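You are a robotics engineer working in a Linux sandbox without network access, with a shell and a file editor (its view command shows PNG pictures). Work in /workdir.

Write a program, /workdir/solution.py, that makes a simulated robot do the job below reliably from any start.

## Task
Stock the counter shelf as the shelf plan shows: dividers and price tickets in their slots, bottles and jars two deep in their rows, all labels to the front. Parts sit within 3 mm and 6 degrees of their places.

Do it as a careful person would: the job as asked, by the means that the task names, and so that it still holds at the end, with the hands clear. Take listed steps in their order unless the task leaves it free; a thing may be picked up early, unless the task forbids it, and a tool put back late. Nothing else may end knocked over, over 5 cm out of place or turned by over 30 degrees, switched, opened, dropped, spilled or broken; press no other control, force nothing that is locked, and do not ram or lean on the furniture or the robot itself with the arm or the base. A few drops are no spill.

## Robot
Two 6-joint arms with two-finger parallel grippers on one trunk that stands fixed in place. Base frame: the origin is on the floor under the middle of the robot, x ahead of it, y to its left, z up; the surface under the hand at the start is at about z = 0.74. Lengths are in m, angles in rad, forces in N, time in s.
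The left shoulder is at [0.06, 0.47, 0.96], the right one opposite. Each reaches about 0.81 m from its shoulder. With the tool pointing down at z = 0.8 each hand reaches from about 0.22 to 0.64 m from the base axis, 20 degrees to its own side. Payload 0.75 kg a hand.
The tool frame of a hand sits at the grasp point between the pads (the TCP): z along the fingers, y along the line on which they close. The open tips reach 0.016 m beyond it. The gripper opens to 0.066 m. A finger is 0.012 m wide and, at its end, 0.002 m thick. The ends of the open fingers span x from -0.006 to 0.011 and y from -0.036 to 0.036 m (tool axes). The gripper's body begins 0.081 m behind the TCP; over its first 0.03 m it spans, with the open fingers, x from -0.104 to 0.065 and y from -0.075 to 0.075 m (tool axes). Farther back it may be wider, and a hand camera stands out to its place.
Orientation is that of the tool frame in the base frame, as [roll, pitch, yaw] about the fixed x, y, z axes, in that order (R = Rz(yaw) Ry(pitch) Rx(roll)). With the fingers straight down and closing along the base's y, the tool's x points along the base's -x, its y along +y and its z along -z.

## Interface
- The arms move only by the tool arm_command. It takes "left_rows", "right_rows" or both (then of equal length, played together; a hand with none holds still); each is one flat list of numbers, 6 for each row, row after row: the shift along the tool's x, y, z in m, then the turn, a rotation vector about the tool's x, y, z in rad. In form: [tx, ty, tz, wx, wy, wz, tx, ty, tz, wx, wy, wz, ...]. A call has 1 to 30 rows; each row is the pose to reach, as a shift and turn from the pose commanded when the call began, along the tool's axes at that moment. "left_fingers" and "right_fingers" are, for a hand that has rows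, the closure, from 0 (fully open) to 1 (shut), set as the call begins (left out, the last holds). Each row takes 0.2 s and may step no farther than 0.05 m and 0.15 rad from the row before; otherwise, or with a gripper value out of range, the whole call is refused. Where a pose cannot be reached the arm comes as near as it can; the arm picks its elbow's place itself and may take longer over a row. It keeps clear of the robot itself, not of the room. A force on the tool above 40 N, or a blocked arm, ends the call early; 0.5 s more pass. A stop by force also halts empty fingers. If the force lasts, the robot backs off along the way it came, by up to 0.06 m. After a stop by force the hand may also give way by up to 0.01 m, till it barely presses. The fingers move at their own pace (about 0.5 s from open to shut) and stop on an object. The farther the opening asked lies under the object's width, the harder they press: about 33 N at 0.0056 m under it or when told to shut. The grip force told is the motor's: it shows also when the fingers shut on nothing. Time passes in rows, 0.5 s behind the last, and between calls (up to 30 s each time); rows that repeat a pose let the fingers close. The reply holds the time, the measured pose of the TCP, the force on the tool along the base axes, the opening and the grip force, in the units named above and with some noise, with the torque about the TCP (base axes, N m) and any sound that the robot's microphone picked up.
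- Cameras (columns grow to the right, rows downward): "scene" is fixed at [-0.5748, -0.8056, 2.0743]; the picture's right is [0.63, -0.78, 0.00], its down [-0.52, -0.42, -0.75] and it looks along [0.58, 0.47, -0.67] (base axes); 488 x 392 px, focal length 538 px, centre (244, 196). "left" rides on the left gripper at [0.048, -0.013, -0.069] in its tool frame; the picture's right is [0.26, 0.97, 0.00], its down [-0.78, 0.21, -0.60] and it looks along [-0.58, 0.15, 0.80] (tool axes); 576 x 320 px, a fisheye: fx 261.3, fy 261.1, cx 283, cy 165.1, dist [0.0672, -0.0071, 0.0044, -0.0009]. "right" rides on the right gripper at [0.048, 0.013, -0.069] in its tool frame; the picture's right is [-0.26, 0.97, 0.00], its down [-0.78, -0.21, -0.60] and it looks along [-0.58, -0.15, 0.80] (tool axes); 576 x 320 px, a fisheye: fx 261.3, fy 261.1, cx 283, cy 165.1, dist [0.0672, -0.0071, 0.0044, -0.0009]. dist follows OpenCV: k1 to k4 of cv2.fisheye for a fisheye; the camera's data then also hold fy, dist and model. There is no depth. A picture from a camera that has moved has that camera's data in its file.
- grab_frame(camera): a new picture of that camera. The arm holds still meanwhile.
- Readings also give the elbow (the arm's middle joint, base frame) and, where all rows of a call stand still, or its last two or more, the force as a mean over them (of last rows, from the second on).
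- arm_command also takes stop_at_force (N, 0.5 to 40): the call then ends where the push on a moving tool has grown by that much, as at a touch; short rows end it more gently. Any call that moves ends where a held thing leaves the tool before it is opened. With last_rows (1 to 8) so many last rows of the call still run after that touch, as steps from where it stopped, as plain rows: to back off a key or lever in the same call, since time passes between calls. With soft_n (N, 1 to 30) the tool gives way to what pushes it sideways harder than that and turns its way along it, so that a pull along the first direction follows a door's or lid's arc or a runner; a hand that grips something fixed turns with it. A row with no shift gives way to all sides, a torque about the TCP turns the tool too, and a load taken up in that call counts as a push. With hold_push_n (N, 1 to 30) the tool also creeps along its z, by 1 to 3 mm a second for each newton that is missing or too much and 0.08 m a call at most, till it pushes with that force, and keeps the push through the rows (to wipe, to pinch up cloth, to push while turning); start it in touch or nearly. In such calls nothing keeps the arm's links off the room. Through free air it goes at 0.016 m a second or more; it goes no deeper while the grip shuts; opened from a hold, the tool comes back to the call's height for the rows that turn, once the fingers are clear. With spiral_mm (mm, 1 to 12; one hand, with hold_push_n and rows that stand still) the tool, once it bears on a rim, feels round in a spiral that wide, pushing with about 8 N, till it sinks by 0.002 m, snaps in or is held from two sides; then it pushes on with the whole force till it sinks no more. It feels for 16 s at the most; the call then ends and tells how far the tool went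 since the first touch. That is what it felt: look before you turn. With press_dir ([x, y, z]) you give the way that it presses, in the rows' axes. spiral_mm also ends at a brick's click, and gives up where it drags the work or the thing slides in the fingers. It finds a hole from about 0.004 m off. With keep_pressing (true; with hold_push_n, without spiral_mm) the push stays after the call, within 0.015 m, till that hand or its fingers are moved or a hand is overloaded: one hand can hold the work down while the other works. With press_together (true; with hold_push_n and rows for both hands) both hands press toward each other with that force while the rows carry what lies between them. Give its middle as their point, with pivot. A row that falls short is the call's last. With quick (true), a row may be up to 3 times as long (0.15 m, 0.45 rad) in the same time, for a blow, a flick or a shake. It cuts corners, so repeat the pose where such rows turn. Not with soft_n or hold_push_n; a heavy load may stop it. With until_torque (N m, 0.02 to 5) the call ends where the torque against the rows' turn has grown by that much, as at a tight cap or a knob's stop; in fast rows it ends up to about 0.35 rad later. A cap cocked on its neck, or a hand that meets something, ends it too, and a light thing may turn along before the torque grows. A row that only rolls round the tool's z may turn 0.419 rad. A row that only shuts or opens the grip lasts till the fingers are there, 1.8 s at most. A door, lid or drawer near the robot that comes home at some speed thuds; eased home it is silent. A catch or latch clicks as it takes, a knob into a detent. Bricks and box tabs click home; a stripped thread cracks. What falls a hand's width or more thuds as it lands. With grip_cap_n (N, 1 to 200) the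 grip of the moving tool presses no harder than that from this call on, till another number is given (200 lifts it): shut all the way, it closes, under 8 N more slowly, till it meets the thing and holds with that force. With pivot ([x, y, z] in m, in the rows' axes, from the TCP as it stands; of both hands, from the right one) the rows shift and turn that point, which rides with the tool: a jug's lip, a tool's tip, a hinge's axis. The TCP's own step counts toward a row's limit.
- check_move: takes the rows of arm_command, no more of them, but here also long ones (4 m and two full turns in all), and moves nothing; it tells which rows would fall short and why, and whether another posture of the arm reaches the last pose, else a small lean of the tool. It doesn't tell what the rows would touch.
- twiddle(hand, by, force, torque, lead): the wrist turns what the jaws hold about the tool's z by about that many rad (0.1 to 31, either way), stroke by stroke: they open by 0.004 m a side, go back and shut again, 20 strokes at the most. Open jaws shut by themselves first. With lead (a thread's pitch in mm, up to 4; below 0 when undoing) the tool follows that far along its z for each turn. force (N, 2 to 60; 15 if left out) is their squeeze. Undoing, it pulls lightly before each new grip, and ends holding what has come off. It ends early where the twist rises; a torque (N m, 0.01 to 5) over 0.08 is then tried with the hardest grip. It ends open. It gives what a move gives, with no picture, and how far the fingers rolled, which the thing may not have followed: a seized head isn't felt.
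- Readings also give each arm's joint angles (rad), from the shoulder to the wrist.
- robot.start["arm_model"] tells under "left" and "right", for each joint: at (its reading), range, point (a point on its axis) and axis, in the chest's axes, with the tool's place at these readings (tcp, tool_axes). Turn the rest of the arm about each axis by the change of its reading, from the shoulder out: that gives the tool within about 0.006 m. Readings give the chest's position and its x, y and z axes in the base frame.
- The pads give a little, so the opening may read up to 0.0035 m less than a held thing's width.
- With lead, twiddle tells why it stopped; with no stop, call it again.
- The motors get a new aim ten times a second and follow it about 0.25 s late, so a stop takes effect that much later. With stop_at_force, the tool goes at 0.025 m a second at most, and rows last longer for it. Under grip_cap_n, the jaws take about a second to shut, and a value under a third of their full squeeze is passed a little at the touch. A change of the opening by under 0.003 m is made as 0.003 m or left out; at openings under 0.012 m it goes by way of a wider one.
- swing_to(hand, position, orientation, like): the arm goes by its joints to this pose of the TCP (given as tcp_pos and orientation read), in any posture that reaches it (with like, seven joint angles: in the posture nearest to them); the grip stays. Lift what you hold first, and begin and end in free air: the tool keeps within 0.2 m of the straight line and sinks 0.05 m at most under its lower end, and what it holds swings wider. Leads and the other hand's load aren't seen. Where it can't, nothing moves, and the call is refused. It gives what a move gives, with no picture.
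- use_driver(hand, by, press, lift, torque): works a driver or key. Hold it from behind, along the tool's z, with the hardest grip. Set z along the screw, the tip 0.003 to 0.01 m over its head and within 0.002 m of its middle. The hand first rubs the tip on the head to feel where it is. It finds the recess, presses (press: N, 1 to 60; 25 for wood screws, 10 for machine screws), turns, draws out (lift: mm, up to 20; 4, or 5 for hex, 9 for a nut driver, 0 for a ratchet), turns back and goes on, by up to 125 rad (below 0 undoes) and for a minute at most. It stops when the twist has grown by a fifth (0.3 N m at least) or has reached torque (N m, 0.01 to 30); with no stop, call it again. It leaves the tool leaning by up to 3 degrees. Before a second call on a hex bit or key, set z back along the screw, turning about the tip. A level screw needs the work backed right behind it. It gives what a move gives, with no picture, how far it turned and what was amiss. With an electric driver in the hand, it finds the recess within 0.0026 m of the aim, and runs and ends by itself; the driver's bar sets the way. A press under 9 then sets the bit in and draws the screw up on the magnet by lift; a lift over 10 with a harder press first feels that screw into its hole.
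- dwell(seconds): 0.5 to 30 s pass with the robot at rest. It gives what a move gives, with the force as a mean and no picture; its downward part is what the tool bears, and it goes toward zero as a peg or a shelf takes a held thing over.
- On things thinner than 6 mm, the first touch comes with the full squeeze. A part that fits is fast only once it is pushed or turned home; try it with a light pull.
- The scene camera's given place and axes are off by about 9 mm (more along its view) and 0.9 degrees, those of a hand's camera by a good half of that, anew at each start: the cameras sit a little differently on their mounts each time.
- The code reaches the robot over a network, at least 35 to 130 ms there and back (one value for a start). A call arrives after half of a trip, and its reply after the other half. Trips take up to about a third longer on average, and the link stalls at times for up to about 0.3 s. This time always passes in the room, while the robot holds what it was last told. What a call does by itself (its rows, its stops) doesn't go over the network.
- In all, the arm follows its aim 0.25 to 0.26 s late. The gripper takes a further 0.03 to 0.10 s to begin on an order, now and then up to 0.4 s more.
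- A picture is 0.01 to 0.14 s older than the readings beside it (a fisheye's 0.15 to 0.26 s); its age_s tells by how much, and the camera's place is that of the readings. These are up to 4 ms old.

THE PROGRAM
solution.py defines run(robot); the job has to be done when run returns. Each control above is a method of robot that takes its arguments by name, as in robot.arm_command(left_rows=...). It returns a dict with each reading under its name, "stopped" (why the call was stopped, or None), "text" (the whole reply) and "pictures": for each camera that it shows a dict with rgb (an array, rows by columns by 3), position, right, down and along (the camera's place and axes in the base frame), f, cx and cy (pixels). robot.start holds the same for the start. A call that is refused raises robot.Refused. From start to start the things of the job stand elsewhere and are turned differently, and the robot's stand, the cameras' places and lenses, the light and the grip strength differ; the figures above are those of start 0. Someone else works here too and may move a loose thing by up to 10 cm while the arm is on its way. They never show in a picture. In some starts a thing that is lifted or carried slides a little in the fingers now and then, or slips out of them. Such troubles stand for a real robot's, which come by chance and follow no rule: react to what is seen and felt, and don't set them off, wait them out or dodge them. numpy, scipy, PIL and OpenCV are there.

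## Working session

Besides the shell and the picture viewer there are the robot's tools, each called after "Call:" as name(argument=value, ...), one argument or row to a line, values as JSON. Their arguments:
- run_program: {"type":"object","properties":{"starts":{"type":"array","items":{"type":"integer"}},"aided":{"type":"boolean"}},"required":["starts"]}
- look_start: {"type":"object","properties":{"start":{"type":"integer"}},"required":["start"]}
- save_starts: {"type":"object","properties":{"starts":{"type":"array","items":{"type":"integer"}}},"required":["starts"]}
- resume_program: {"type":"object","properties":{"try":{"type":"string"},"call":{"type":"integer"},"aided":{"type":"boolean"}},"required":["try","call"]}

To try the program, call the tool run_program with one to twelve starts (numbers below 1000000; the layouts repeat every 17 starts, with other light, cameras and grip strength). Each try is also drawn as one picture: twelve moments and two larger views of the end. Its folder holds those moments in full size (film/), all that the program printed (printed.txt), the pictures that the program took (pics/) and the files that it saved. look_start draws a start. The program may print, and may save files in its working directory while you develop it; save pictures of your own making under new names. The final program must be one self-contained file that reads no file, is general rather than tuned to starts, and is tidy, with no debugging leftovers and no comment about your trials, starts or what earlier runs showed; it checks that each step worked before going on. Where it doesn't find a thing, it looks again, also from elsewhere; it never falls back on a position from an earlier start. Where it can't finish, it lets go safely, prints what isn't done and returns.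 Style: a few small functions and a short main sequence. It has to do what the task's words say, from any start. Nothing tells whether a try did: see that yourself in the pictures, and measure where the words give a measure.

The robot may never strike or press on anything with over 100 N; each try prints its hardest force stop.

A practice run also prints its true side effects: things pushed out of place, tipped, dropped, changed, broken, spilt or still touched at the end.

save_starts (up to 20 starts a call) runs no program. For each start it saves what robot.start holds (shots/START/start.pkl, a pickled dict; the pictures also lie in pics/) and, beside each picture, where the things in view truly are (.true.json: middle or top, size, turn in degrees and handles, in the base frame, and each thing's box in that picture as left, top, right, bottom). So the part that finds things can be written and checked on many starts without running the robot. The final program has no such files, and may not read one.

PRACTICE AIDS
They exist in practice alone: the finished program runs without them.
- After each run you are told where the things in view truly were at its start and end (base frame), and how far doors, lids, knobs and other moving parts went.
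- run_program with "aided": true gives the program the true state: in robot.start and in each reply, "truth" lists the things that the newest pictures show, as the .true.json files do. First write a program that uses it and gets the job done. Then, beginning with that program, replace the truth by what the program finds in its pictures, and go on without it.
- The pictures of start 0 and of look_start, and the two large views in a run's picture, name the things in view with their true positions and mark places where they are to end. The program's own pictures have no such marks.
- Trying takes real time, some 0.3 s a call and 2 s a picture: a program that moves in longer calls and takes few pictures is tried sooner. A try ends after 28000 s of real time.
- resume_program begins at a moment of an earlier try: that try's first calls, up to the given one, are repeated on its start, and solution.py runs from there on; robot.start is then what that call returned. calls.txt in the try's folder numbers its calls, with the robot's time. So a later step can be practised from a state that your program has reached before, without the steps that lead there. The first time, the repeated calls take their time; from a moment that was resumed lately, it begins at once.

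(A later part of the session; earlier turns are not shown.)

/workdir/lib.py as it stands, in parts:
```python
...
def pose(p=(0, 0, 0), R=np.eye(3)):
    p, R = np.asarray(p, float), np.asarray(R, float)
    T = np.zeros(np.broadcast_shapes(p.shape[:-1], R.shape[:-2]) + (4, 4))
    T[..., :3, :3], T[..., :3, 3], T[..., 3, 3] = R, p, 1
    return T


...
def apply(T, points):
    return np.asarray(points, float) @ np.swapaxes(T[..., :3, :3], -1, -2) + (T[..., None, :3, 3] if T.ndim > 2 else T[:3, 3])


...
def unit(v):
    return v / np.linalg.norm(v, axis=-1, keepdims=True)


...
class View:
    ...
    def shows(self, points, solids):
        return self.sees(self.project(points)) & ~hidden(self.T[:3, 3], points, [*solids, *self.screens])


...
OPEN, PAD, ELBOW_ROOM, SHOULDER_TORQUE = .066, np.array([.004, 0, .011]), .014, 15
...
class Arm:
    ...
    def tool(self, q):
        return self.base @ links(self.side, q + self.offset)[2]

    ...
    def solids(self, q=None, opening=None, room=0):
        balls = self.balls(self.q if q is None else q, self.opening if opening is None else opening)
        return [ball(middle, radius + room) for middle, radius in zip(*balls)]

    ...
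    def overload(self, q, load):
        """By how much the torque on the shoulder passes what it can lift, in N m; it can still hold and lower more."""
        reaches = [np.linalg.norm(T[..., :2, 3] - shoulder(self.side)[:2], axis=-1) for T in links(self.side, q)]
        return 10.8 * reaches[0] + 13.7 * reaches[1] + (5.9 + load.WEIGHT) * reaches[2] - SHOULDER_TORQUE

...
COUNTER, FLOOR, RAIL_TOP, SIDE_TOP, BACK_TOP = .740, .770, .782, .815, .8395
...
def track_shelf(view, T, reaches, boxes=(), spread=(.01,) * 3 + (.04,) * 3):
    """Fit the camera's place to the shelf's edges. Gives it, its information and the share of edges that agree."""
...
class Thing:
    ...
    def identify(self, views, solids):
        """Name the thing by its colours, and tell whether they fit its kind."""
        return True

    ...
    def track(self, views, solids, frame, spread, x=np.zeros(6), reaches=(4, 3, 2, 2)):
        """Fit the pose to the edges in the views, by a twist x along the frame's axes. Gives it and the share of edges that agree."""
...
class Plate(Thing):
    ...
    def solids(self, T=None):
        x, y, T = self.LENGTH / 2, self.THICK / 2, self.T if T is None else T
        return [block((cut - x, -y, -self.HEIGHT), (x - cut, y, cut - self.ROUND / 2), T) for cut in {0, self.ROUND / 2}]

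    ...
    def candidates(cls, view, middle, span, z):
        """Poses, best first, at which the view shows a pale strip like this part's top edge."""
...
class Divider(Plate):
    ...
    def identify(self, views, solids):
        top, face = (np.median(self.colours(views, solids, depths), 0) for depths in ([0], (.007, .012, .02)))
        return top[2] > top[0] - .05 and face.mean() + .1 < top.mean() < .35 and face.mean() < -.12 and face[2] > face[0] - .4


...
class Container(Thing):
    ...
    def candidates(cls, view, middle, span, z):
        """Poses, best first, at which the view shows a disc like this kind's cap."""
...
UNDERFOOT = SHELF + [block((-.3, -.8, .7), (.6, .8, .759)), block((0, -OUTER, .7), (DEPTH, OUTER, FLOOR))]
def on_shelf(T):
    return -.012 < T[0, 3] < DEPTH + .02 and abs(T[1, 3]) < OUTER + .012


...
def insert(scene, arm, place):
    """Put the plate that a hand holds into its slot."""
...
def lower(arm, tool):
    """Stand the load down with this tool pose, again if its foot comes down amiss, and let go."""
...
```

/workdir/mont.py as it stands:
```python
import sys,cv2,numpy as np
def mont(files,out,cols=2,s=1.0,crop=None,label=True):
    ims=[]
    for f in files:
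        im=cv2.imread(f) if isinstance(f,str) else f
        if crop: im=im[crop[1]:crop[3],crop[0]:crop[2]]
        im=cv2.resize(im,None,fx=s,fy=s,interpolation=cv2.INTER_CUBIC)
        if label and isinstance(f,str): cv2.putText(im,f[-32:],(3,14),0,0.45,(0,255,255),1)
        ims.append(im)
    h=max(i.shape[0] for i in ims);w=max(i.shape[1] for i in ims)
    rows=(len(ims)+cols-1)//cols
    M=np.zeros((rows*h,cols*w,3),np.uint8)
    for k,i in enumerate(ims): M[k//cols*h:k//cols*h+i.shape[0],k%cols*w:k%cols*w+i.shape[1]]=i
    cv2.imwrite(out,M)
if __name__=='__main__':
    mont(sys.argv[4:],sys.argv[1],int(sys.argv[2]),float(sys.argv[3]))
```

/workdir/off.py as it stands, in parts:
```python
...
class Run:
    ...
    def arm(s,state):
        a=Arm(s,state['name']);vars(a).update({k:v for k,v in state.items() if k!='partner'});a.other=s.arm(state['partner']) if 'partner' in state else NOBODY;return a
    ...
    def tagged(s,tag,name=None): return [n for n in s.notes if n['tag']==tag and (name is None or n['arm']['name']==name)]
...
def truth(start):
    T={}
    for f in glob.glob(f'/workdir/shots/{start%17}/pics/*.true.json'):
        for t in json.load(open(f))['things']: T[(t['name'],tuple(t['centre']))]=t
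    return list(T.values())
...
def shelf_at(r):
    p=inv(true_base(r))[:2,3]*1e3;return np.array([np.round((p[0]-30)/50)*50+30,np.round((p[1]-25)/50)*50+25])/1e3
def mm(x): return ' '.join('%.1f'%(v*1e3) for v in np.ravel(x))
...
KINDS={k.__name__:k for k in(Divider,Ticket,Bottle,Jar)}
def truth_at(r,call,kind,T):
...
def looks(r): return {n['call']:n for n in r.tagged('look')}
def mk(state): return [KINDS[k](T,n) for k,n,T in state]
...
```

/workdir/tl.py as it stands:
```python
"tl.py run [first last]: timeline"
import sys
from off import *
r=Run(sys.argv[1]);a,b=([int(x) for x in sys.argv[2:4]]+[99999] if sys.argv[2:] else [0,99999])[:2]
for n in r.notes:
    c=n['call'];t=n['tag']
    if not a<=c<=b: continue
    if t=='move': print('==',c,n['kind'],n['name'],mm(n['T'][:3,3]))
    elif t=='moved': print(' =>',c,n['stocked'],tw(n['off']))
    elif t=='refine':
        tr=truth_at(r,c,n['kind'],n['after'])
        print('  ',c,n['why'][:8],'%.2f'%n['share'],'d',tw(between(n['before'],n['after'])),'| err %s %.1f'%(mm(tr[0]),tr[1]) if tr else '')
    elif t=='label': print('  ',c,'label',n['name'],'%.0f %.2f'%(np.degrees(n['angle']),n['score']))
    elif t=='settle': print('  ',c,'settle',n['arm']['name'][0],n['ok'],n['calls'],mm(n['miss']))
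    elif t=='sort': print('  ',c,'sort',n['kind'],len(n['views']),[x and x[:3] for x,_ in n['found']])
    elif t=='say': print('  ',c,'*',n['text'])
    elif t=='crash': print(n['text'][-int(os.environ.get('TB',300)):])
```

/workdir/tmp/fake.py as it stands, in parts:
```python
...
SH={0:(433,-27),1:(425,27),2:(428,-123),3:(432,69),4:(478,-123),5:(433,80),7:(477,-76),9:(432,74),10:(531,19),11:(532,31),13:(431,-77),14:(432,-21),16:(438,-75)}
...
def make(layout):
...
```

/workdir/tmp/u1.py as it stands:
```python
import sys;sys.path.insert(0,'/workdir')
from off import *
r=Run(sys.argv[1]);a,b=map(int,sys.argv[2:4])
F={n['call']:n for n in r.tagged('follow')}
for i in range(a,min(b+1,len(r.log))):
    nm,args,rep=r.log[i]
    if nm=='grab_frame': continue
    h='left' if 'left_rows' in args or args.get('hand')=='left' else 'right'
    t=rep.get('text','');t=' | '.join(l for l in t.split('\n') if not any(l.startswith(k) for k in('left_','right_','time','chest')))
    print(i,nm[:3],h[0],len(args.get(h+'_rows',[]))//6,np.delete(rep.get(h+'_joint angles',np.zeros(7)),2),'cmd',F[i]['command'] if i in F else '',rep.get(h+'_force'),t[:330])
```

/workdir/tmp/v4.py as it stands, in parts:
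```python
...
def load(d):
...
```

View /workdir/tmp/a.png

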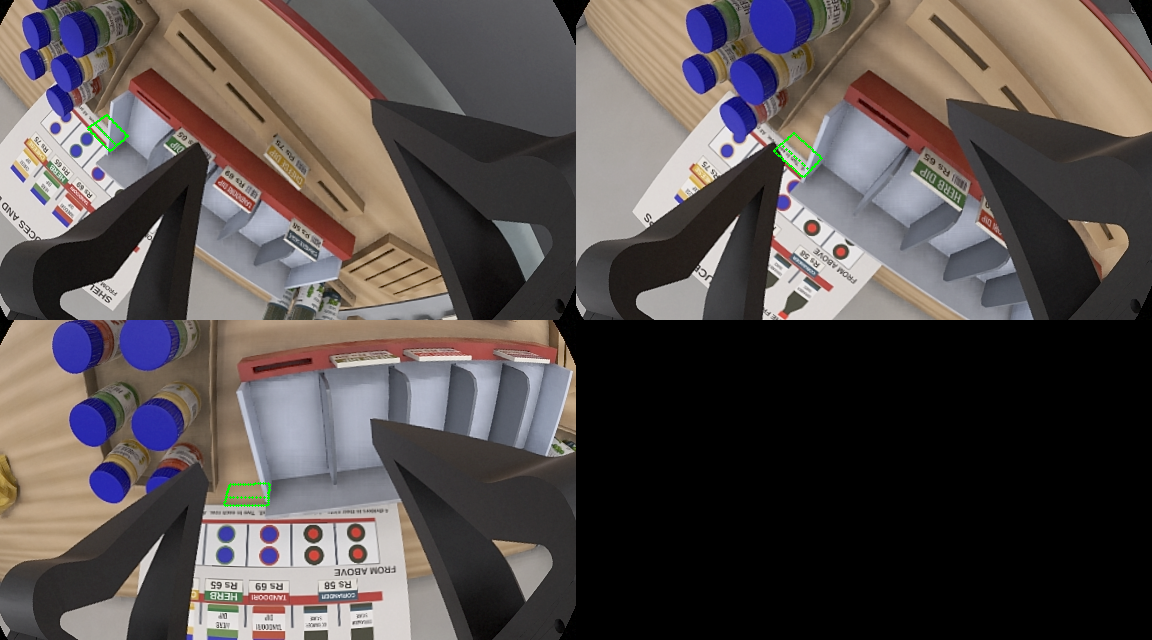

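```bash
cd /workdir && export OMP_NUM_THREADS=1 OPENBLAS_NUM_THREADS=1; cat > tmp/v2.py <<'EOF'
"redo the last sort of each first survey; shares of true and false fits"
import sys;sys.path.insert(0,'/workdir')
from off import *
import collections
G=collections.defaultdict(list);P=collections.defaultdict(list)
for d in sorted(glob.glob('/workdir/runs/'+sys.argv[1])):
    r=Run(d);L=looks(r);st=int(d.split('start')[1]);sh=shelf_at(r);first=r.tagged('move')[0]['call']
    for kind in sys.argv[2].split(','):
        n=[n for n in r.tagged('sort') if n['kind']==kind and n['call']<=first][-1];k=KINDS[kind];views=[r.view(L[c]) for c in n['views']]
        tr=np.array([np.array(t['centre'][:2])-sh for t in truth(st) if kind.lower() in t['name']]);P[kind]+=list(tr)
        known=[s for t in mk(n['things']) for s in t.solids()];found={};middle=np.array(k.SOUGHT_AT)
        for view in views:
            for T in k.candidates(view,middle,.28,k.STORED)[:12]:
                t=k(T)
                if view.shows(T[None,:3,3],UNDERFOOT+known)[0] and all(np.linalg.norm((T-o.T)[:3,3])>.006 for o in found):
                    t.T,found[t]=t.track(views,UNDERFOOT+known,T,k.STANDING,reaches=(6,4,3,2))
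        best=[max([s for t,s in found.items() if np.linalg.norm(t.T[:2,3]-p)<.006 and t.identify(views,UNDERFOOT+known)]+[0]) for p in tr]
        false=[(s,t) for t,s in found.items() if np.linalg.norm(t.T[:2,3]-tr,axis=1).min()>.03 and s>.4 and t.identify(views,UNDERFOOT+known)]
        print(st,kind[0],len(views),np.round(best,2),' '.join('%.2f(%d,%d)'%(s,*t.T[:2,3]*100) for s,t in sorted(false,key=lambda x:-x[0])[:3]))
for k,p in P.items(): print(k,np.min(p,0),np.max(p,0),KINDS[k].SOUGHT_AT,KINDS[k].SPREAD)
EOF
(python3 tmp/v2.py '019*' Ticket > tmp/f1.txt &); python3 tmp/v2.py '021*' Ticket,Divider; cat tmp/f1.txt; python3 - <<'EOF'
import sys;sys.path.insert(0,'tmp')
from fake import *
P={}
for L in SH:
    for t in make(L)[1]: P.setdefault(type(t),[]).append(t.T[:2,3])
for k,p in P.items(): print(k.__name__,np.min(p,0),np.max(p,0),k.SOUGHT_AT,k.SPREAD)
EOF
```

```text
68 T 3 [0.79 0.58 0.87 0.77] 0.71(11,-24) 0.47(17,-25)
68 D 3 [0.68 0.78 0.76 0.8 ] 0.50(-2,24)
70 T 3 [0.75 0.73 0.83 0.8 ] 
70 D 3 [0.71 0.78 0.78 0.7 ] 
72 T 3 [0.81 0.8  0.82 0.77] 0.41(3,25)
72 D 3 [0.64 0.66 0.75 0.79] 
73 T 3 [0.69 0.72 0.7  0.66] 
73 D 3 [0.56 0.66 0.69 0.67] 
75 T 3 [0.72 0.81 0.74 0.68] 0.41(16,-24)
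75 D 3 [0.72 0.75 0.77 0.78] 
78 T 3 [0.86 0.78 0.74 0.71] 
78 D 3 [0.78 0.81 0.74 0.7 ] 
79 T 4 [0.52 0.62 0.7  0.73] 0.56(13,-25)
79 D 3 [0.72 0.86 0.79 0.68] 
80 T 3 [0.78 0.77 0.89 0.79] 0.45(17,28) 0.40(18,28)
80 D 3 [0.76 0.78 0.77 0.61] 0.45(18,22) 0.40(-32,56)
81 T 3 [0.8  0.78 0.8  0.77] 
81 D 3 [0.68 0.69 0.8  0.62] 0.50(22,33)
84 T 3 [0.7  0.79 0.81 0.78] 0.51(9,26)
84 D 3 [0.76 0.72 0.77 0.73] 
Ticket [-0.13  -0.171] [-0.047  0.159] (-0.09, 0, 0.79) (0.04, 0.18, 0)
Divider [-0.089  0.231] [0.01  0.417] (-0.05, 0.32, 0.8) (0.08, 0.08, 0)
52 T 3 [0.74 0.81 0.89 0.83] 
53 T 3 [0.73 0.79 0.82 0.81] 
55 T 3 [0.73 0.79 0.78 0.77] 
56 T 3 [0.73 0.83 0.73 0.76] 
58 T 3 [0.69 0.76 0.71 0.71] 
59 T 3 [0.71 0.74 0.81 0.78] 
61 T 3 [0.78 0.79 0.76 0.75] 
62 T 3 [0.73 0.65 0.72 0.77] 
63 T 3 [0.69 0.73 0.76 0.74] 
64 T 3 [0.75 0.75 0.84 0.75] 
65 T 3 [0.82 0.86 0.79 0.72] 
67 T 3 [0.72 0.66 0.78 0.77] 
Ticket [-0.139 -0.171] [-0.044  0.159] (-0.09, 0, 0.79) (0.04, 0.18, 0)
Divider [-0.097  0.233] [0.008 0.411] (-0.05, 0.32, 0.8) (0.08, 0.08, 0)
Ticket [-0.134 -0.177] [-0.044  0.165] (-0.09, 0, 0.79) (0.04, 0.18, 0)
Bottle [0.062 0.191] [0.293 0.387] (0.2, 0.31, 0.92) (0.09, 0.08, 0)
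Jar [-0.114 -0.459] [ 0.195 -0.261] (0.03, -0.36, 0.82) (0.12, 0.08, 0)
```

```bash
cd /workdir && export OMP_NUM_THREADS=1 OPENBLAS_NUM_THREADS=1; cat > tmp/t2.py <<'EOF'
"supply things that are not where they were at the start"
import sys;sys.path.insert(0,'/workdir')
from off import *
for d in sorted(glob.glob('/workdir/runs/'+sys.argv[1])):
    r=Run(d);sh=shelf_at(r);T0=r.log[0][2].get('truth')
    if not T0: continue
    out={}
    for i,l in enumerate(r.log):
        for t in (l[2].get('truth') or []) if l[0]=='grab_frame' else []:
            c=np.array(t['centre']);same=[np.array(s['centre']) for s in T0 if s['name']==t['name']]
            if not same or abs(c[2]-same[0][2])>.002 or t.get('tilt',0)>3: continue
            dd=min((c-s for s in same),key=np.linalg.norm)
            if np.linalg.norm(dd)>.008 and not on_shelf(pose(c-(*sh,0))): out.setdefault(t['name'][:12],(i,mm(dd[:2])))
    print(d[-11:],out) if out else print(d[-2:],end=' ')
EOF
python3 tmp/t2.py '0[12]*'; python3 tl.py 021_start73 533 561 >/dev/null; python3 tmp/u1.py 021_start73 534 558 | cut -c1-150
```

```text
534 arm r 3 [ 0.761  1.014  0.583  0.358  0.75  -0.461] cmd [ 0.761   0.952   0.5683  0.3648  0.7453 -0.4602] [2.9, 2.9, -4.2] right joints allow a tu
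535 arm r 9 [ 0.763  1.045  0.688  0.424  0.623 -0.543] cmd [ 0.7611  1.0372  0.6784  0.4317  0.6183 -0.5446] [0.7, 2.1, -0.2] right joints allow a tu
536 arm r 4 [ 0.763  1.054  0.71   0.454  0.59  -0.579] cmd [ 0.7611  1.0478  0.6913  0.4513  0.5909 -0.5681] [1.8, 2.4, -0.3] right joints allow a tu
537 arm r 10 [ 0.764  1.066  0.689  0.442  0.6   -0.557] cmd [ 0.7614  1.0532  0.6822  0.4477  0.5953 -0.5611] [0.2, 0.0, 0.2] right joints allow a tu
538 arm r 8 [ 0.763  1.08   0.675  0.44   0.607 -0.557] cmd [ 0.7614  1.0668  0.6822  0.4477  0.5954 -0.5611] [-4.1, -4.1, 3.2] right joints allow a t
539 arm r 4 [ 0.764  1.072  0.646  0.407  0.644 -0.518] cmd [ 0.7621  0.992   0.6621  0.4268  0.6229 -0.5335] [-0.5, -0.3, -6.0] right joints allow a 
540 arm r 5 [ 0.764  1.066  0.698  0.438  0.6   -0.559] cmd [ 0.7621  1.0494  0.6898  0.4495  0.5916 -0.5632] [0.4, 0.0, 0.1] right joints allow a tur
541 arm r 10 [ 0.761  1.056  0.703  0.463  0.59  -0.583] cmd [ 0.7616  1.0472  0.6906  0.4547  0.589  -0.5672] [1.0, 1.2, 0.6] right joints allow a tu
542 arm r 10 [ 0.763  1.061  0.693  0.438  0.6   -0.553] cmd [ 0.7634  1.05    0.689   0.4475  0.5916 -0.5593] [1.2, 1.2, -0.9] right joints allow a t
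543 arm r 10 [ 0.764  1.063  0.698  0.449  0.59  -0.562] cmd [ 0.7639  1.05    0.6923  0.4528  0.5891 -0.5663] [1.1, 1.5, -0.1] right joints allow a t
544 arm r 10 [ 0.763  1.061  0.698  0.449  0.595 -0.567] cmd [ 0.7638  1.0497  0.6934  0.4525  0.5917 -0.5689] [-1.1, -1.1, 2.0] right joints allow a 
545 arm r 8 [ 0.763  1.065  0.695  0.452  0.593 -0.567] cmd [ 0.7638  1.0633  0.6934  0.4525  0.5918 -0.5689] [-4.1, -4.0, 5.1] right joints allow a t
546 arm r 4 [ 0.763  1.065  0.693  0.452  0.593 -0.567] cmd [ 0.7638  1.0674  0.6934  0.4525  0.5918 -0.5689] [-6.3, -5.7, 6.6] right joints allow a t
547 arm r 4 [ 0.764  1.066  0.691  0.452  0.588 -0.564] cmd [ 0.7638  1.0715  0.6934  0.4525  0.5918 -0.5689] [-7.3, -6.4, 6.5] right joints allow a t
548 arm r 5 [ 0.761  1.054  0.688  0.438  0.627 -0.553] cmd [ 0.7637  0.9829  0.6996  0.4357  0.6146 -0.5464] [9.2, 8.3, -4.1] right joints allow a tu
549 arm r 4 [ 0.761  1.051  0.717  0.454  0.59  -0.571] cmd [ 0.7637  1.0404  0.7118  0.459   0.5835 -0.5766] [3.1, 1.2, 2.3] right joints allow a tur
550 arm r 10 [ 0.766  1.065  0.693  0.45   0.593 -0.569] cmd [ 0.765   1.0411  0.7124  0.4595  0.5819 -0.5784] [3.0, 2.0, 4.8] right joints allow a tu
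551 arm r 10 [ 0.766  1.047  0.726  0.456  0.583 -0.579] cmd [ 0.7639  1.0347  0.7224  0.4619  0.5789 -0.5813] [-0.4, -0.7, 1.5] right joints allow a 
552 arm r 10 [ 0.761  1.054  0.71   0.456  0.593 -0.578] cmd [ 0.7627  1.0374  0.7186  0.4614  0.581  -0.5792] [-6.4, -5.5, 1.7] right joints allow a 
553 arm r 10 [ 0.766  1.052  0.721  0.456  0.572 -0.569] cmd [ 0.7638  1.0362  0.7226  0.4609  0.5779 -0.5776] [4.9, 3.9, 7.9] right joints allow a tu
554 arm r 10 [ 0.761  1.049  0.726  0.466  0.578 -0.585] cmd [ 0.7626  1.0363  0.7211  0.4603  0.5853 -0.5805] [4.7, 3.5, 6.7] right joints allow a tu
555 arm r 8 [ 0.761  1.051  0.719  0.456  0.588 -0.578] cmd [ 0.7637  1.0517  0.7172  0.4548  0.5898 -0.5754] [-4.9, -5.2, 4.1] right joints allow a t
556 arm r 4 [ 0.761  1.051  0.721  0.459  0.585 -0.581] cmd [ 0.7637  1.0558  0.7172  0.4548  0.5898 -0.5754] [1.7, 0.9, 7.9] right joints allow a tur
557 arm r 4 [ 0.763  1.051  0.717  0.45   0.586 -0.567] cmd [ 0.7637  1.0599  0.7172  0.4548  0.5899 -0.5754] [-6.8, -6.8, 9.9] right joints allow a t
558 arm r 2 [ 0.763  1.075  0.717  0.45   0.595 -0.569] cmd  [-5.0, -3.3, 0.4] right joints allow a turn about the tool's z of: [3.491, -2.443]Traceback (most recent call last):
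  File "/workdir/tmp/t2.py", line 5, in <module>
    r=Run(d);sh=shelf_at(r);T0=r.log[0][2].get('truth')
                ~~~~~~~~^^^
  File "/workdir/off.py", line 62, in shelf_at
    p=inv(true_base(r))[:2,3]*1e3;return np.array([np.round((p[0]-30)/50)*50+30,np.round((p[1]-25)/50)*50+25])/1e3
          ~~~~~~~~~^^^
  File "/workdir/off.py", line 39, in true_base
    l,rr=[r.arm(r.tagged('cal',h)[-1]['arm']).shoulder for h in('left','right')]
                ~~~~~~~~~~~~~~~~~^^^^
IndexError: list index out of range
```

```bash
cd /workdir && export OMP_NUM_THREADS=1 OPENBLAS_NUM_THREADS=1; sed -i 's/    r=Run(d);sh=shelf_at(r);T0=r.log\[0\]\[2\].get(.truth.)/    r=Run(d);T0=r.log[0][2].get("truth");sh=shelf_at(r)/' tmp/t2.py; python3 tmp/t2.py '01[89]*'; python3 tmp/t2.py '021*'; cat > tmp/h1.py <<'EOF'
"cache: per container set-down the anchored views in hand and after, poses, truth"
import sys;sys.path.insert(0,'/workdir')
from off import *
def cases(pattern):
    for d in sorted(glob.glob('/workdir/runs/'+pattern)):
        r=Run(d);L=looks(r);ins=None;take=None;nset=0
        for n in r.notes:
            if n['tag']=='move': ins=None;nset=0
            if n['tag']=='settle' and n['load']: nset+=1;st=n
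            if n['tag']!='refine' or n['kind'] not in('Jar','Bottle'): continue
            if n['why']=='inspect': ins=n
            if n['why']=='set_down' and ins:
                tr=truth_at(r,n['call'],n['kind'],n['after'])
                if not tr or np.linalg.norm(tr[0])>.012 or not on_shelf(n['after']): continue
                def views(n):
                    th=mk(n['things']);out=[]
                    for c in n['views']:
                        v=r.view(L[c]);v.T0=v.T;S=[s for t in mk(L[c]['things']) for s in t.solids()]
                        T,H,share=track_shelf(v,v.T,(5,3,2,2),S+v.screens,(.0015,)*3+(.005,)*3);v.share=share;v.H=H
                        if share>.6: v.T=T
                        v.rgb=v.rgb.astype(np.uint8);v.free=v.free.astype(np.uint8);out.append(v)
                    t=th.pop(n['index']);return out,[s for o in th for s in o.solids()]
                yield dict(run=d[-11:],ins=ins,aft=n,iv=views(ins),av=views(n),true=n['after'][:3,3]-tr[0],tool=r.arm(ins['holder']).T,nset=nset,settle=st,
                           itrue=(lambda t:t and apply(ins['after'],(0,0,-KINDS[n['kind']].HEIGHT/2))-t[0])(truth_at(r,ins['call'],n['kind'],ins['after'])))
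pickle.dump(list(cases(sys.argv[1])),open('/workdir/tmp/'+sys.argv[2],'wb'))
EOF
(python3 tmp/h1.py '021_start[67][0-58]' hA.pkl &) ; python3 tmp/h1.py '021_start[78][9014]' hB.pkl; sleep 20; ls -la tmp/h[AB].pkl
```

```text
34 018_start37 {'tandoori dip': (855, '188.0 24.0')}
38 018_start42 {'tandoori dip': (77, '188.0 25.0')}
44 47 019_start52 {'tandoori dip': (84, '178.0 66.0')}
53 55 56 019_start58 {'tandoori dip': (7, '188.0 -26.0')}
59 019_start61 {'coriander sa': (590, '-23.0 -12.0')}
62 63 64 019_start65 {'tandoori dip': (69, '152.0 114.0')}
67 68 021_start70 {'herb dip jar': (639, '-8.0 2.0')}
72 73 75 021_start78 {'tandoori dip': (69, '179.0 63.0'), 'cheese dip j': (73, '75.0 -93.0'), 'coriander sa': (561, '-8.0 7.0')}
79 021_start80 {'tandoori dip': (84, '189.0 13.0')}
81 021_start84 {'tandoori dip': (83, '143.0 125.0')}
-rw-r--r-- 1 agent agent 203393261 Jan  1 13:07 tmp/hA.pkl
-rw-r--r-- 1 agent agent 154819472 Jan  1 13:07 tmp/hB.pkl
```

```bash
cd /workdir && export OMP_NUM_THREADS=1 OPENBLAS_NUM_THREADS=1; cat > tmp/h2.py <<'EOF'
import sys;sys.path.insert(0,'/workdir')
from off import *
C=[c for f in sys.argv[1].split(',') for c in pickle.load(open('/workdir/tmp/%s.pkl'%f,'rb'))]
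C=list({(c['run'],c['ins']['call']):c for c in C}.values())
for c in C:
    for v in c['iv'][0]+c['av'][0]: v.rgb=v.rgb.astype(np.float32);v.free=v.free.astype(np.float32)
def fit(c,spread,which=(0,1)):
    n=c['ins'];t=KINDS[n['kind']](n['after'],n['name']);views,S=c['iv']
    return t.track([views[k] for k in which],UNDERFOOT+S,c['tool']@pose(PAD),spread)
if __name__=='__main__':
  for kind in 'Bottle','Jar':
    cs=[c for c in C if c['ins']['kind']==kind];k=KINDS[kind];foot=np.array([0,0,-k.HEIGHT])
    A=np.array([[unit(c['tool'][:2,2]+1e-9),unit(c['tool'][:2,2]+1e-9)[::-1]*(-1,1)] for c in cs])
    y=np.array([(c['true']-c['aft']['before'][:3,3])[:2] for c in cs])*1e3;y=np.einsum('nij,nj->ni',A,y)
    print(kind,len(cs),'true-dead along/across the hand: mean',y.mean(0).round(2),'sd',y.std(0).round(2),'anchored',np.mean([[v.share>.6 for v in c['iv'][0]+c['av'][0]] for c in cs],0).round(2))
    mid=np.array([(c['itrue']-apply(c['ins']['after'],foot/2))[:2] if c['itrue'] is not None else (np.nan,)*2 for c in cs])*1e3;mid=np.einsum('nij,nj->ni',A,mid)
    ok=np.linalg.norm(mid,axis=1)<6
    print('  true centre at hover - model: mean',mid[ok].mean(0).round(2),'sd',mid[ok].std(0).round(2),'rest sd',(y-mid)[ok].std(0).round(2))
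    for name,spread in ('held',k.HELD),('free',(.002,.002,.002,.01,.01,.01)),('tight',(.0007,.0007,.002,.003,.003,.003)):
      for which in (0,1),(0,):
        F=[fit(c,spread,which)[0] for c in cs]
        for pt in foot,foot/2:
            p=np.array([(apply(T,pt)-apply(c['ins']['after'],pt))[:2] for T,c in zip(F,cs)])*1e3;p=np.einsum('nij,nj->ni',A,p)
            b=[np.polyfit(p[:,i],y[:,i],1) for i in(0,1)]
            print('  ',name,which,'%.2f'%pt[2],'mean',p.mean(0).round(2),'sd',p.std(0).round(2),'slope',np.round([b[0][0],b[1][0]],2),'rest',np.round([(y[:,i]-np.polyval(b[i],p[:,i])).std() for i in(0,1)],2))
EOF
python3 tmp/h2.py hA,hB
```

```text
Bottle 62 true-dead along/across the hand: mean [ 0.24 -0.27] sd [1.1  1.04] anchored [0.81 0.1  0.73 0.37]
  true centre at hover - model: mean [ 0.43 -0.13] sd [0.95 0.71] rest sd [0.72 0.73]
   held (0, 1) -0.20 mean [ 0.13 -0.41] sd [1.07 0.88] slope [0.48 0.66] rest [0.97 0.86]
   held (0, 1) -0.10 mean [ 0.21 -0.27] sd [0.71 0.51] slope [0.74 1.07] rest [0.96 0.89]
   held (0,) -0.20 mean [0.32 0.04] sd [1.06 0.72] slope [0.59 0.64] rest [0.9  0.93]
   held (0,) -0.10 mean [0.26 0.01] sd [0.85 0.48] slope [0.56 0.89] rest [0.99 0.95]
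   free (0, 1) -0.20 mean [ 0.09 -0.63] sd [1.16 1.45] slope [0.42 0.44] rest [0.98 0.83]
   free (0, 1) -0.10 mean [ 0.15 -0.41] sd [0.81 0.78] slope [0.61 0.78] rest [0.98 0.84]
   free (0,) -0.20 mean [0.4  0.13] sd [0.96 0.98] slope [0.69 0.49] rest [0.87 0.92]
   free (0,) -0.10 mean [ 0.29 -0.01] sd [0.85 0.79] slope [0.61 0.51] rest [0.97 0.96]
   tight (0, 1) -0.20 mean [ 0.2  -0.32] sd [0.82 0.59] slope [0.68 0.96] rest [0.94 0.87]
   tight (0, 1) -0.10 mean [ 0.21 -0.27] sd [0.66 0.44] slope [0.85 1.17] rest [0.94 0.9 ]
   tight (0,) -0.20 mean [ 0.29 -0.01] sd [0.86 0.61] slope [0.68 0.7 ] rest [0.93 0.95]
   tight (0,) -0.10 mean [ 0.26 -0.02] sd [0.82 0.53] slope [0.66 0.71] rest [0.96 0.97]
Jar 45 true-dead along/across the hand: mean [0.32 0.13] sd [1.   0.51] anchored [0.69 0.2  0.64 0.31]
  true centre at hover - model: mean [0.4  0.16] sd [0.71 0.48] rest sd [0.64 0.41]
   held (0, 1) -0.09 mean [-0.4   0.12] sd [1.18 0.36] slope [0.37 0.36] rest [0.9  0.49]
   held (0, 1) -0.04 mean [-0.19  0.01] sd [0.54 0.31] slope [0.92 0.24] rest [0.87 0.5 ]
   held (0,) -0.09 mean [ 0.27 -0.22] sd [1.46 0.23] slope [0.4  0.51] rest [0.81 0.5 ]
   held (0,) -0.04 mean [ 0.3  -0.27] sd [1.25 0.19] slope [0.42 0.89] rest [0.86 0.48]
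   free (0, 1) -0.09 mean [-0.44  0.16] sd [0.66 0.41] slope [0.55 0.56] rest [0.93 0.46]
   free (0, 1) -0.04 mean [-0.19 -0.02] sd [0.47 0.33] slope [0.99 0.4 ] rest [0.89 0.49]
   free (0,) -0.09 mean [ 0.77 -1.26] sd [1.32 1.07] slope [0.36 0.15] rest [0.88 0.48]
   free (0,) -0.04 mean [ 0.73 -1.39] sd [1.23 1.05] slope [0.34 0.16] rest [0.91 0.48]
   tight (0, 1) -0.09 mean [-0.2  -0.01] sd [0.45 0.38] slope [0.84 0.31] rest [0.93 0.5 ]
   tight (0, 1) -0.04 mean [-0.09 -0.07] sd [0.44 0.36] slope [0.88 0.23] rest [0.92 0.5 ]
   tight (0,) -0.09 mean [ 0.22 -0.36] sd [0.87 0.46] slope [0.58 0.56] rest [0.87 0.44]
   tight (0,) -0.04 mean [ 0.21 -0.38] sd [0.85 0.46] slope [0.58 0.54] rest [0.87 0.45]
```

```bash
cd /workdir && export OMP_NUM_THREADS=1 OPENBLAS_NUM_THREADS=1; cat > tmp/y1.py <<'EOF'
"yaw estimate errors along container moves"
import sys;sys.path.insert(0,'/workdir')
from off import *
R=[]
for d in sorted(glob.glob('/workdir/runs/'+sys.argv[1])):
    r=Run(d)
    for n in r.notes:
        if n['tag']=='move': row={};ns=0;slid_=0
        if n['tag']=='settle' and n['load']: ns+=1
        if n['tag']=='refine' and n['kind'] in('Jar','Bottle'):
            tr=truth_at(r,n['call'],n['kind'],n['after']);why=n['why']
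            if tr and np.linalg.norm(tr[0])<.012: row[why]=tr[1]
            if why=='inspect': slid_=(n['after']-n['before'])[2,3]
        if n['tag']=='label' and why in row: row[why+'L']=(row[why]+np.degrees(n['angle']),n['score'])
        if n['tag']=='moved' and all(k in row for k in('take','inspect','set_down')):
            R.append((n['kind']=='Jar',row['take'],row['inspect']-row['take'],row['set_down']-row['inspect'],*row['inspectL'],*row['set_downL']))
            if abs(row['set_down'])>2.5 and len(sys.argv)>2: print(d[-2:],n['call'],n['kind'][0],'take %.0f insp %.0f down %.0f'%(row['take'],row['inspect'],row['set_down']),'| labels %.0f %.2f, %.0f %.2f'%(*row['inspectL'],*row['set_downL']),'touches',ns,'slid %.0f'%(slid_*1e3),n['stocked'],'%.0f'%np.degrees(n['off'][5]))
R=np.array(R)
for k in 0,1:
    x=R[R[:,0]==k,1:];print('BJ'[k],len(x),'take, lift, down',x[:,:3].mean(0).round(1),x[:,:3].std(0).round(1))
    for c in 3,5:
        for lo,hi in(.5,.65),(.65,.75),(.75,.85),(.85,1):
            e=x[(x[:,c+1]>lo)&(x[:,c+1]<=hi)&(abs(x[:,c])<15),c];print('   %d %.2f: n%d %.1f+-%.1f'%(c,lo,len(e),e.mean(),e.std()) if len(e) else '',end='')
        print()
EOF
python3 tmp/y1.py '021*' 1
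```

```text
68 441 B take -1 insp -3 down -3 | labels -1 0.84, -2 0.82 touches 3 slid 0 True 1
70 457 B take -1 insp 4 down 3 | labels 0 0.86, -1 0.82 touches 1 slid -8 True -4
70 487 B take -0 insp -3 down -3 | labels -2 0.75, -2 0.79 touches 1 slid 0 True 1
70 706 J take -1 insp 4 down 4 | labels -2 0.92, 0 0.88 touches 3 slid -3 True -4
70 761 J take -1 insp -5 down -4 | labels 2 0.82, -0 0.60 touches 1 slid -2 False 1
70 784 J take -4 insp -5 down -5 | labels -1 0.82, -0 0.70 touches 1 slid 0 True -0
73 353 B take -1 insp -2 down -3 | labels 2 0.91, -2 0.82 touches 3 slid 0 True 1
73 378 B take -1 insp -4 down -3 | labels -5 0.85, -1 0.80 touches 1 slid 0 False 2
73 561 J take -0 insp 3 down 3 | labels -1 0.89, -0 0.81 touches 3 slid -7 True -2
75 544 B take -2 insp -2 down -3 | labels 1 0.87, -2 0.84 touches 3 slid 0 True 1
78 633 B take -2 insp -2 down -3 | labels -0 0.90, -1 0.89 touches 3 slid 0 False 2
78 727 J take 0 insp -0 down -4 | labels 4 0.73, -0 0.77 touches 3 slid 0 True 4
81 357 B take -2 insp -6 down -6 | labels -0 0.90, -2 0.82 touches 1 slid -4 False 4
81 421 B take -1 insp -4 down -4 | labels 0 0.87, 0 0.87 touches 3 slid 0 False 4
B 68 take, lift, down [-0.7 -0.2  0.1] [1.  1.2 0.5]
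   3 0.50: n1 -5.0+-0.0   3 0.65: n3 -3.6+-2.4   3 0.75: n13 -2.9+-1.9   3 0.85: n51 -0.2+-2.1
   5 0.50: n1 -2.0+-0.0   5 0.65: n6 -2.6+-3.5   5 0.75: n28 -1.2+-0.9   5 0.85: n32 -0.6+-0.9
J 44 take, lift, down [ 0.1  0.1 -0.1] [0.9 1.2 0.7]
   3 0.50: n1 -5.8+-0.0   3 0.65: n5 2.1+-1.2   3 0.75: n16 -0.2+-1.7   3 0.85: n22 -0.2+-1.4
   5 0.50: n11 -0.2+-1.2   5 0.65: n12 0.2+-0.7   5 0.75: n8 0.2+-0.9   5 0.85: n3 -0.4+-0.9
```

```bash
cd /workdir && export OMP_NUM_THREADS=1 OPENBLAS_NUM_THREADS=1; cat > tmp/h3.py <<'EOF'
"last touch-down: model foot in the air, after each press; the truth"
import sys;sys.path.insert(0,'/workdir')
from off import *
R=[];import collections;N=collections.Counter()
for d in sorted(glob.glob('/workdir/runs/'+sys.argv[1])):
    r=Run(d);st=None
    for n in r.notes:
        if n['tag']=='move': st=None;ns=0
        if n['tag']=='settle' and n['load'] in('Jar','Bottle'): st=n;ns+=1;fol=[]
        if n['tag']=='follow' and st and n['load']: fol.append(n)
        if n['tag']=='refine' and n['why']=='set_down' and st:
            tr=truth_at(r,n['call'],n['kind'],n['after']);N[n['kind'][0],ns]+=1
            if not tr or np.linalg.norm(tr[0])>.012 or not on_shelf(n['after']): continue
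            k=KINDS[n['kind']];a=r.arm(st['arm']);foot=apply(a.hold,(0,0,-k.HEIGHT));true=n['after'][:3,3]-tr[0]
            u=unit((true-a.shoulder)*(1,1,0));A=np.array([u,np.cross(Z,u),Z])
            goal=apply(a.tool(a.target),foot);low=apply(a.tool(a.target+np.eye(6)[1]*.001),foot);arc=(low-goal)/(low-goal)[2]
            air=apply(a.T,foot);air_l=air-arc*(air[2]-FLOOR);goal=goal-arc*(goal[2]-FLOOR)
            end=apply(a.tool(fol[-1]['q']),foot);true[2]=FLOOR
            R.append((k is Jar,a.overload(a.q,k),len(fol),(air[2]-FLOOR)*1e3,*(A@(air_l-goal))[:2]*1e3,*(A@(end-air_l))*1e3,*(A@(true-air_l))[:2]*1e3,*(A@(true-end))[:2]*1e3,ns))
R=np.array(R);print(N)
for k in 0,1:
  for name,sel in('easy',R[:,1]<0),('over',R[:,1]>=0):
    x=R[(R[:,0]==k)&sel];print('BJ'[k],name,len(x),'presses,height | air miss | end-air | true-air | true-end | touches\n  ',x[:,2:].mean(0).round(2),'\n  ',x[:,2:].std(0).round(2))
EOF
python3 tmp/h3.py '021*'
```

```text
Counter({('J', 1): 55, ('B', 1): 30, ('B', 2): 19, ('B', 3): 19, ('J', 2): 8, ('J', 3): 6})
B easy 38 presses,height | air miss | end-air | true-air | true-end | touches
   [ 1.    6.58 -0.09 -0.06  0.77  0.37  0.34  0.94 -0.02  0.17 -0.4   1.87] 
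   [0.   0.84 0.48 0.84 0.75 1.14 0.56 1.33 1.41 1.13 1.03 0.89]
B over 24 presses,height | air miss | end-air | true-air | true-end | touches
   [ 1.04  6.15  0.08  0.14  0.65 -0.04  0.77  1.24  0.2   0.6   0.24  1.79] 
   [0.2  1.26 0.51 0.74 0.93 1.11 0.67 1.2  1.45 0.85 1.04 0.71]
J easy 32 presses,height | air miss | end-air | true-air | true-end | touches
   [ 1.    6.73 -0.01 -0.15  0.26  0.04  0.58  0.63  0.26  0.37  0.21  1.22] 
   [0.   0.88 0.47 0.51 0.61 0.65 0.53 1.16 0.83 1.   0.52 0.6 ]
J over 13 presses,height | air miss | end-air | true-air | true-end | touches
   [ 1.31  6.27  0.2  -0.15  0.7   0.03  1.78  0.94 -0.03  0.24 -0.06  1.54] 
   [0.72 1.15 0.37 0.48 0.99 0.52 2.11 0.91 0.66 0.92 0.52 0.75]
```

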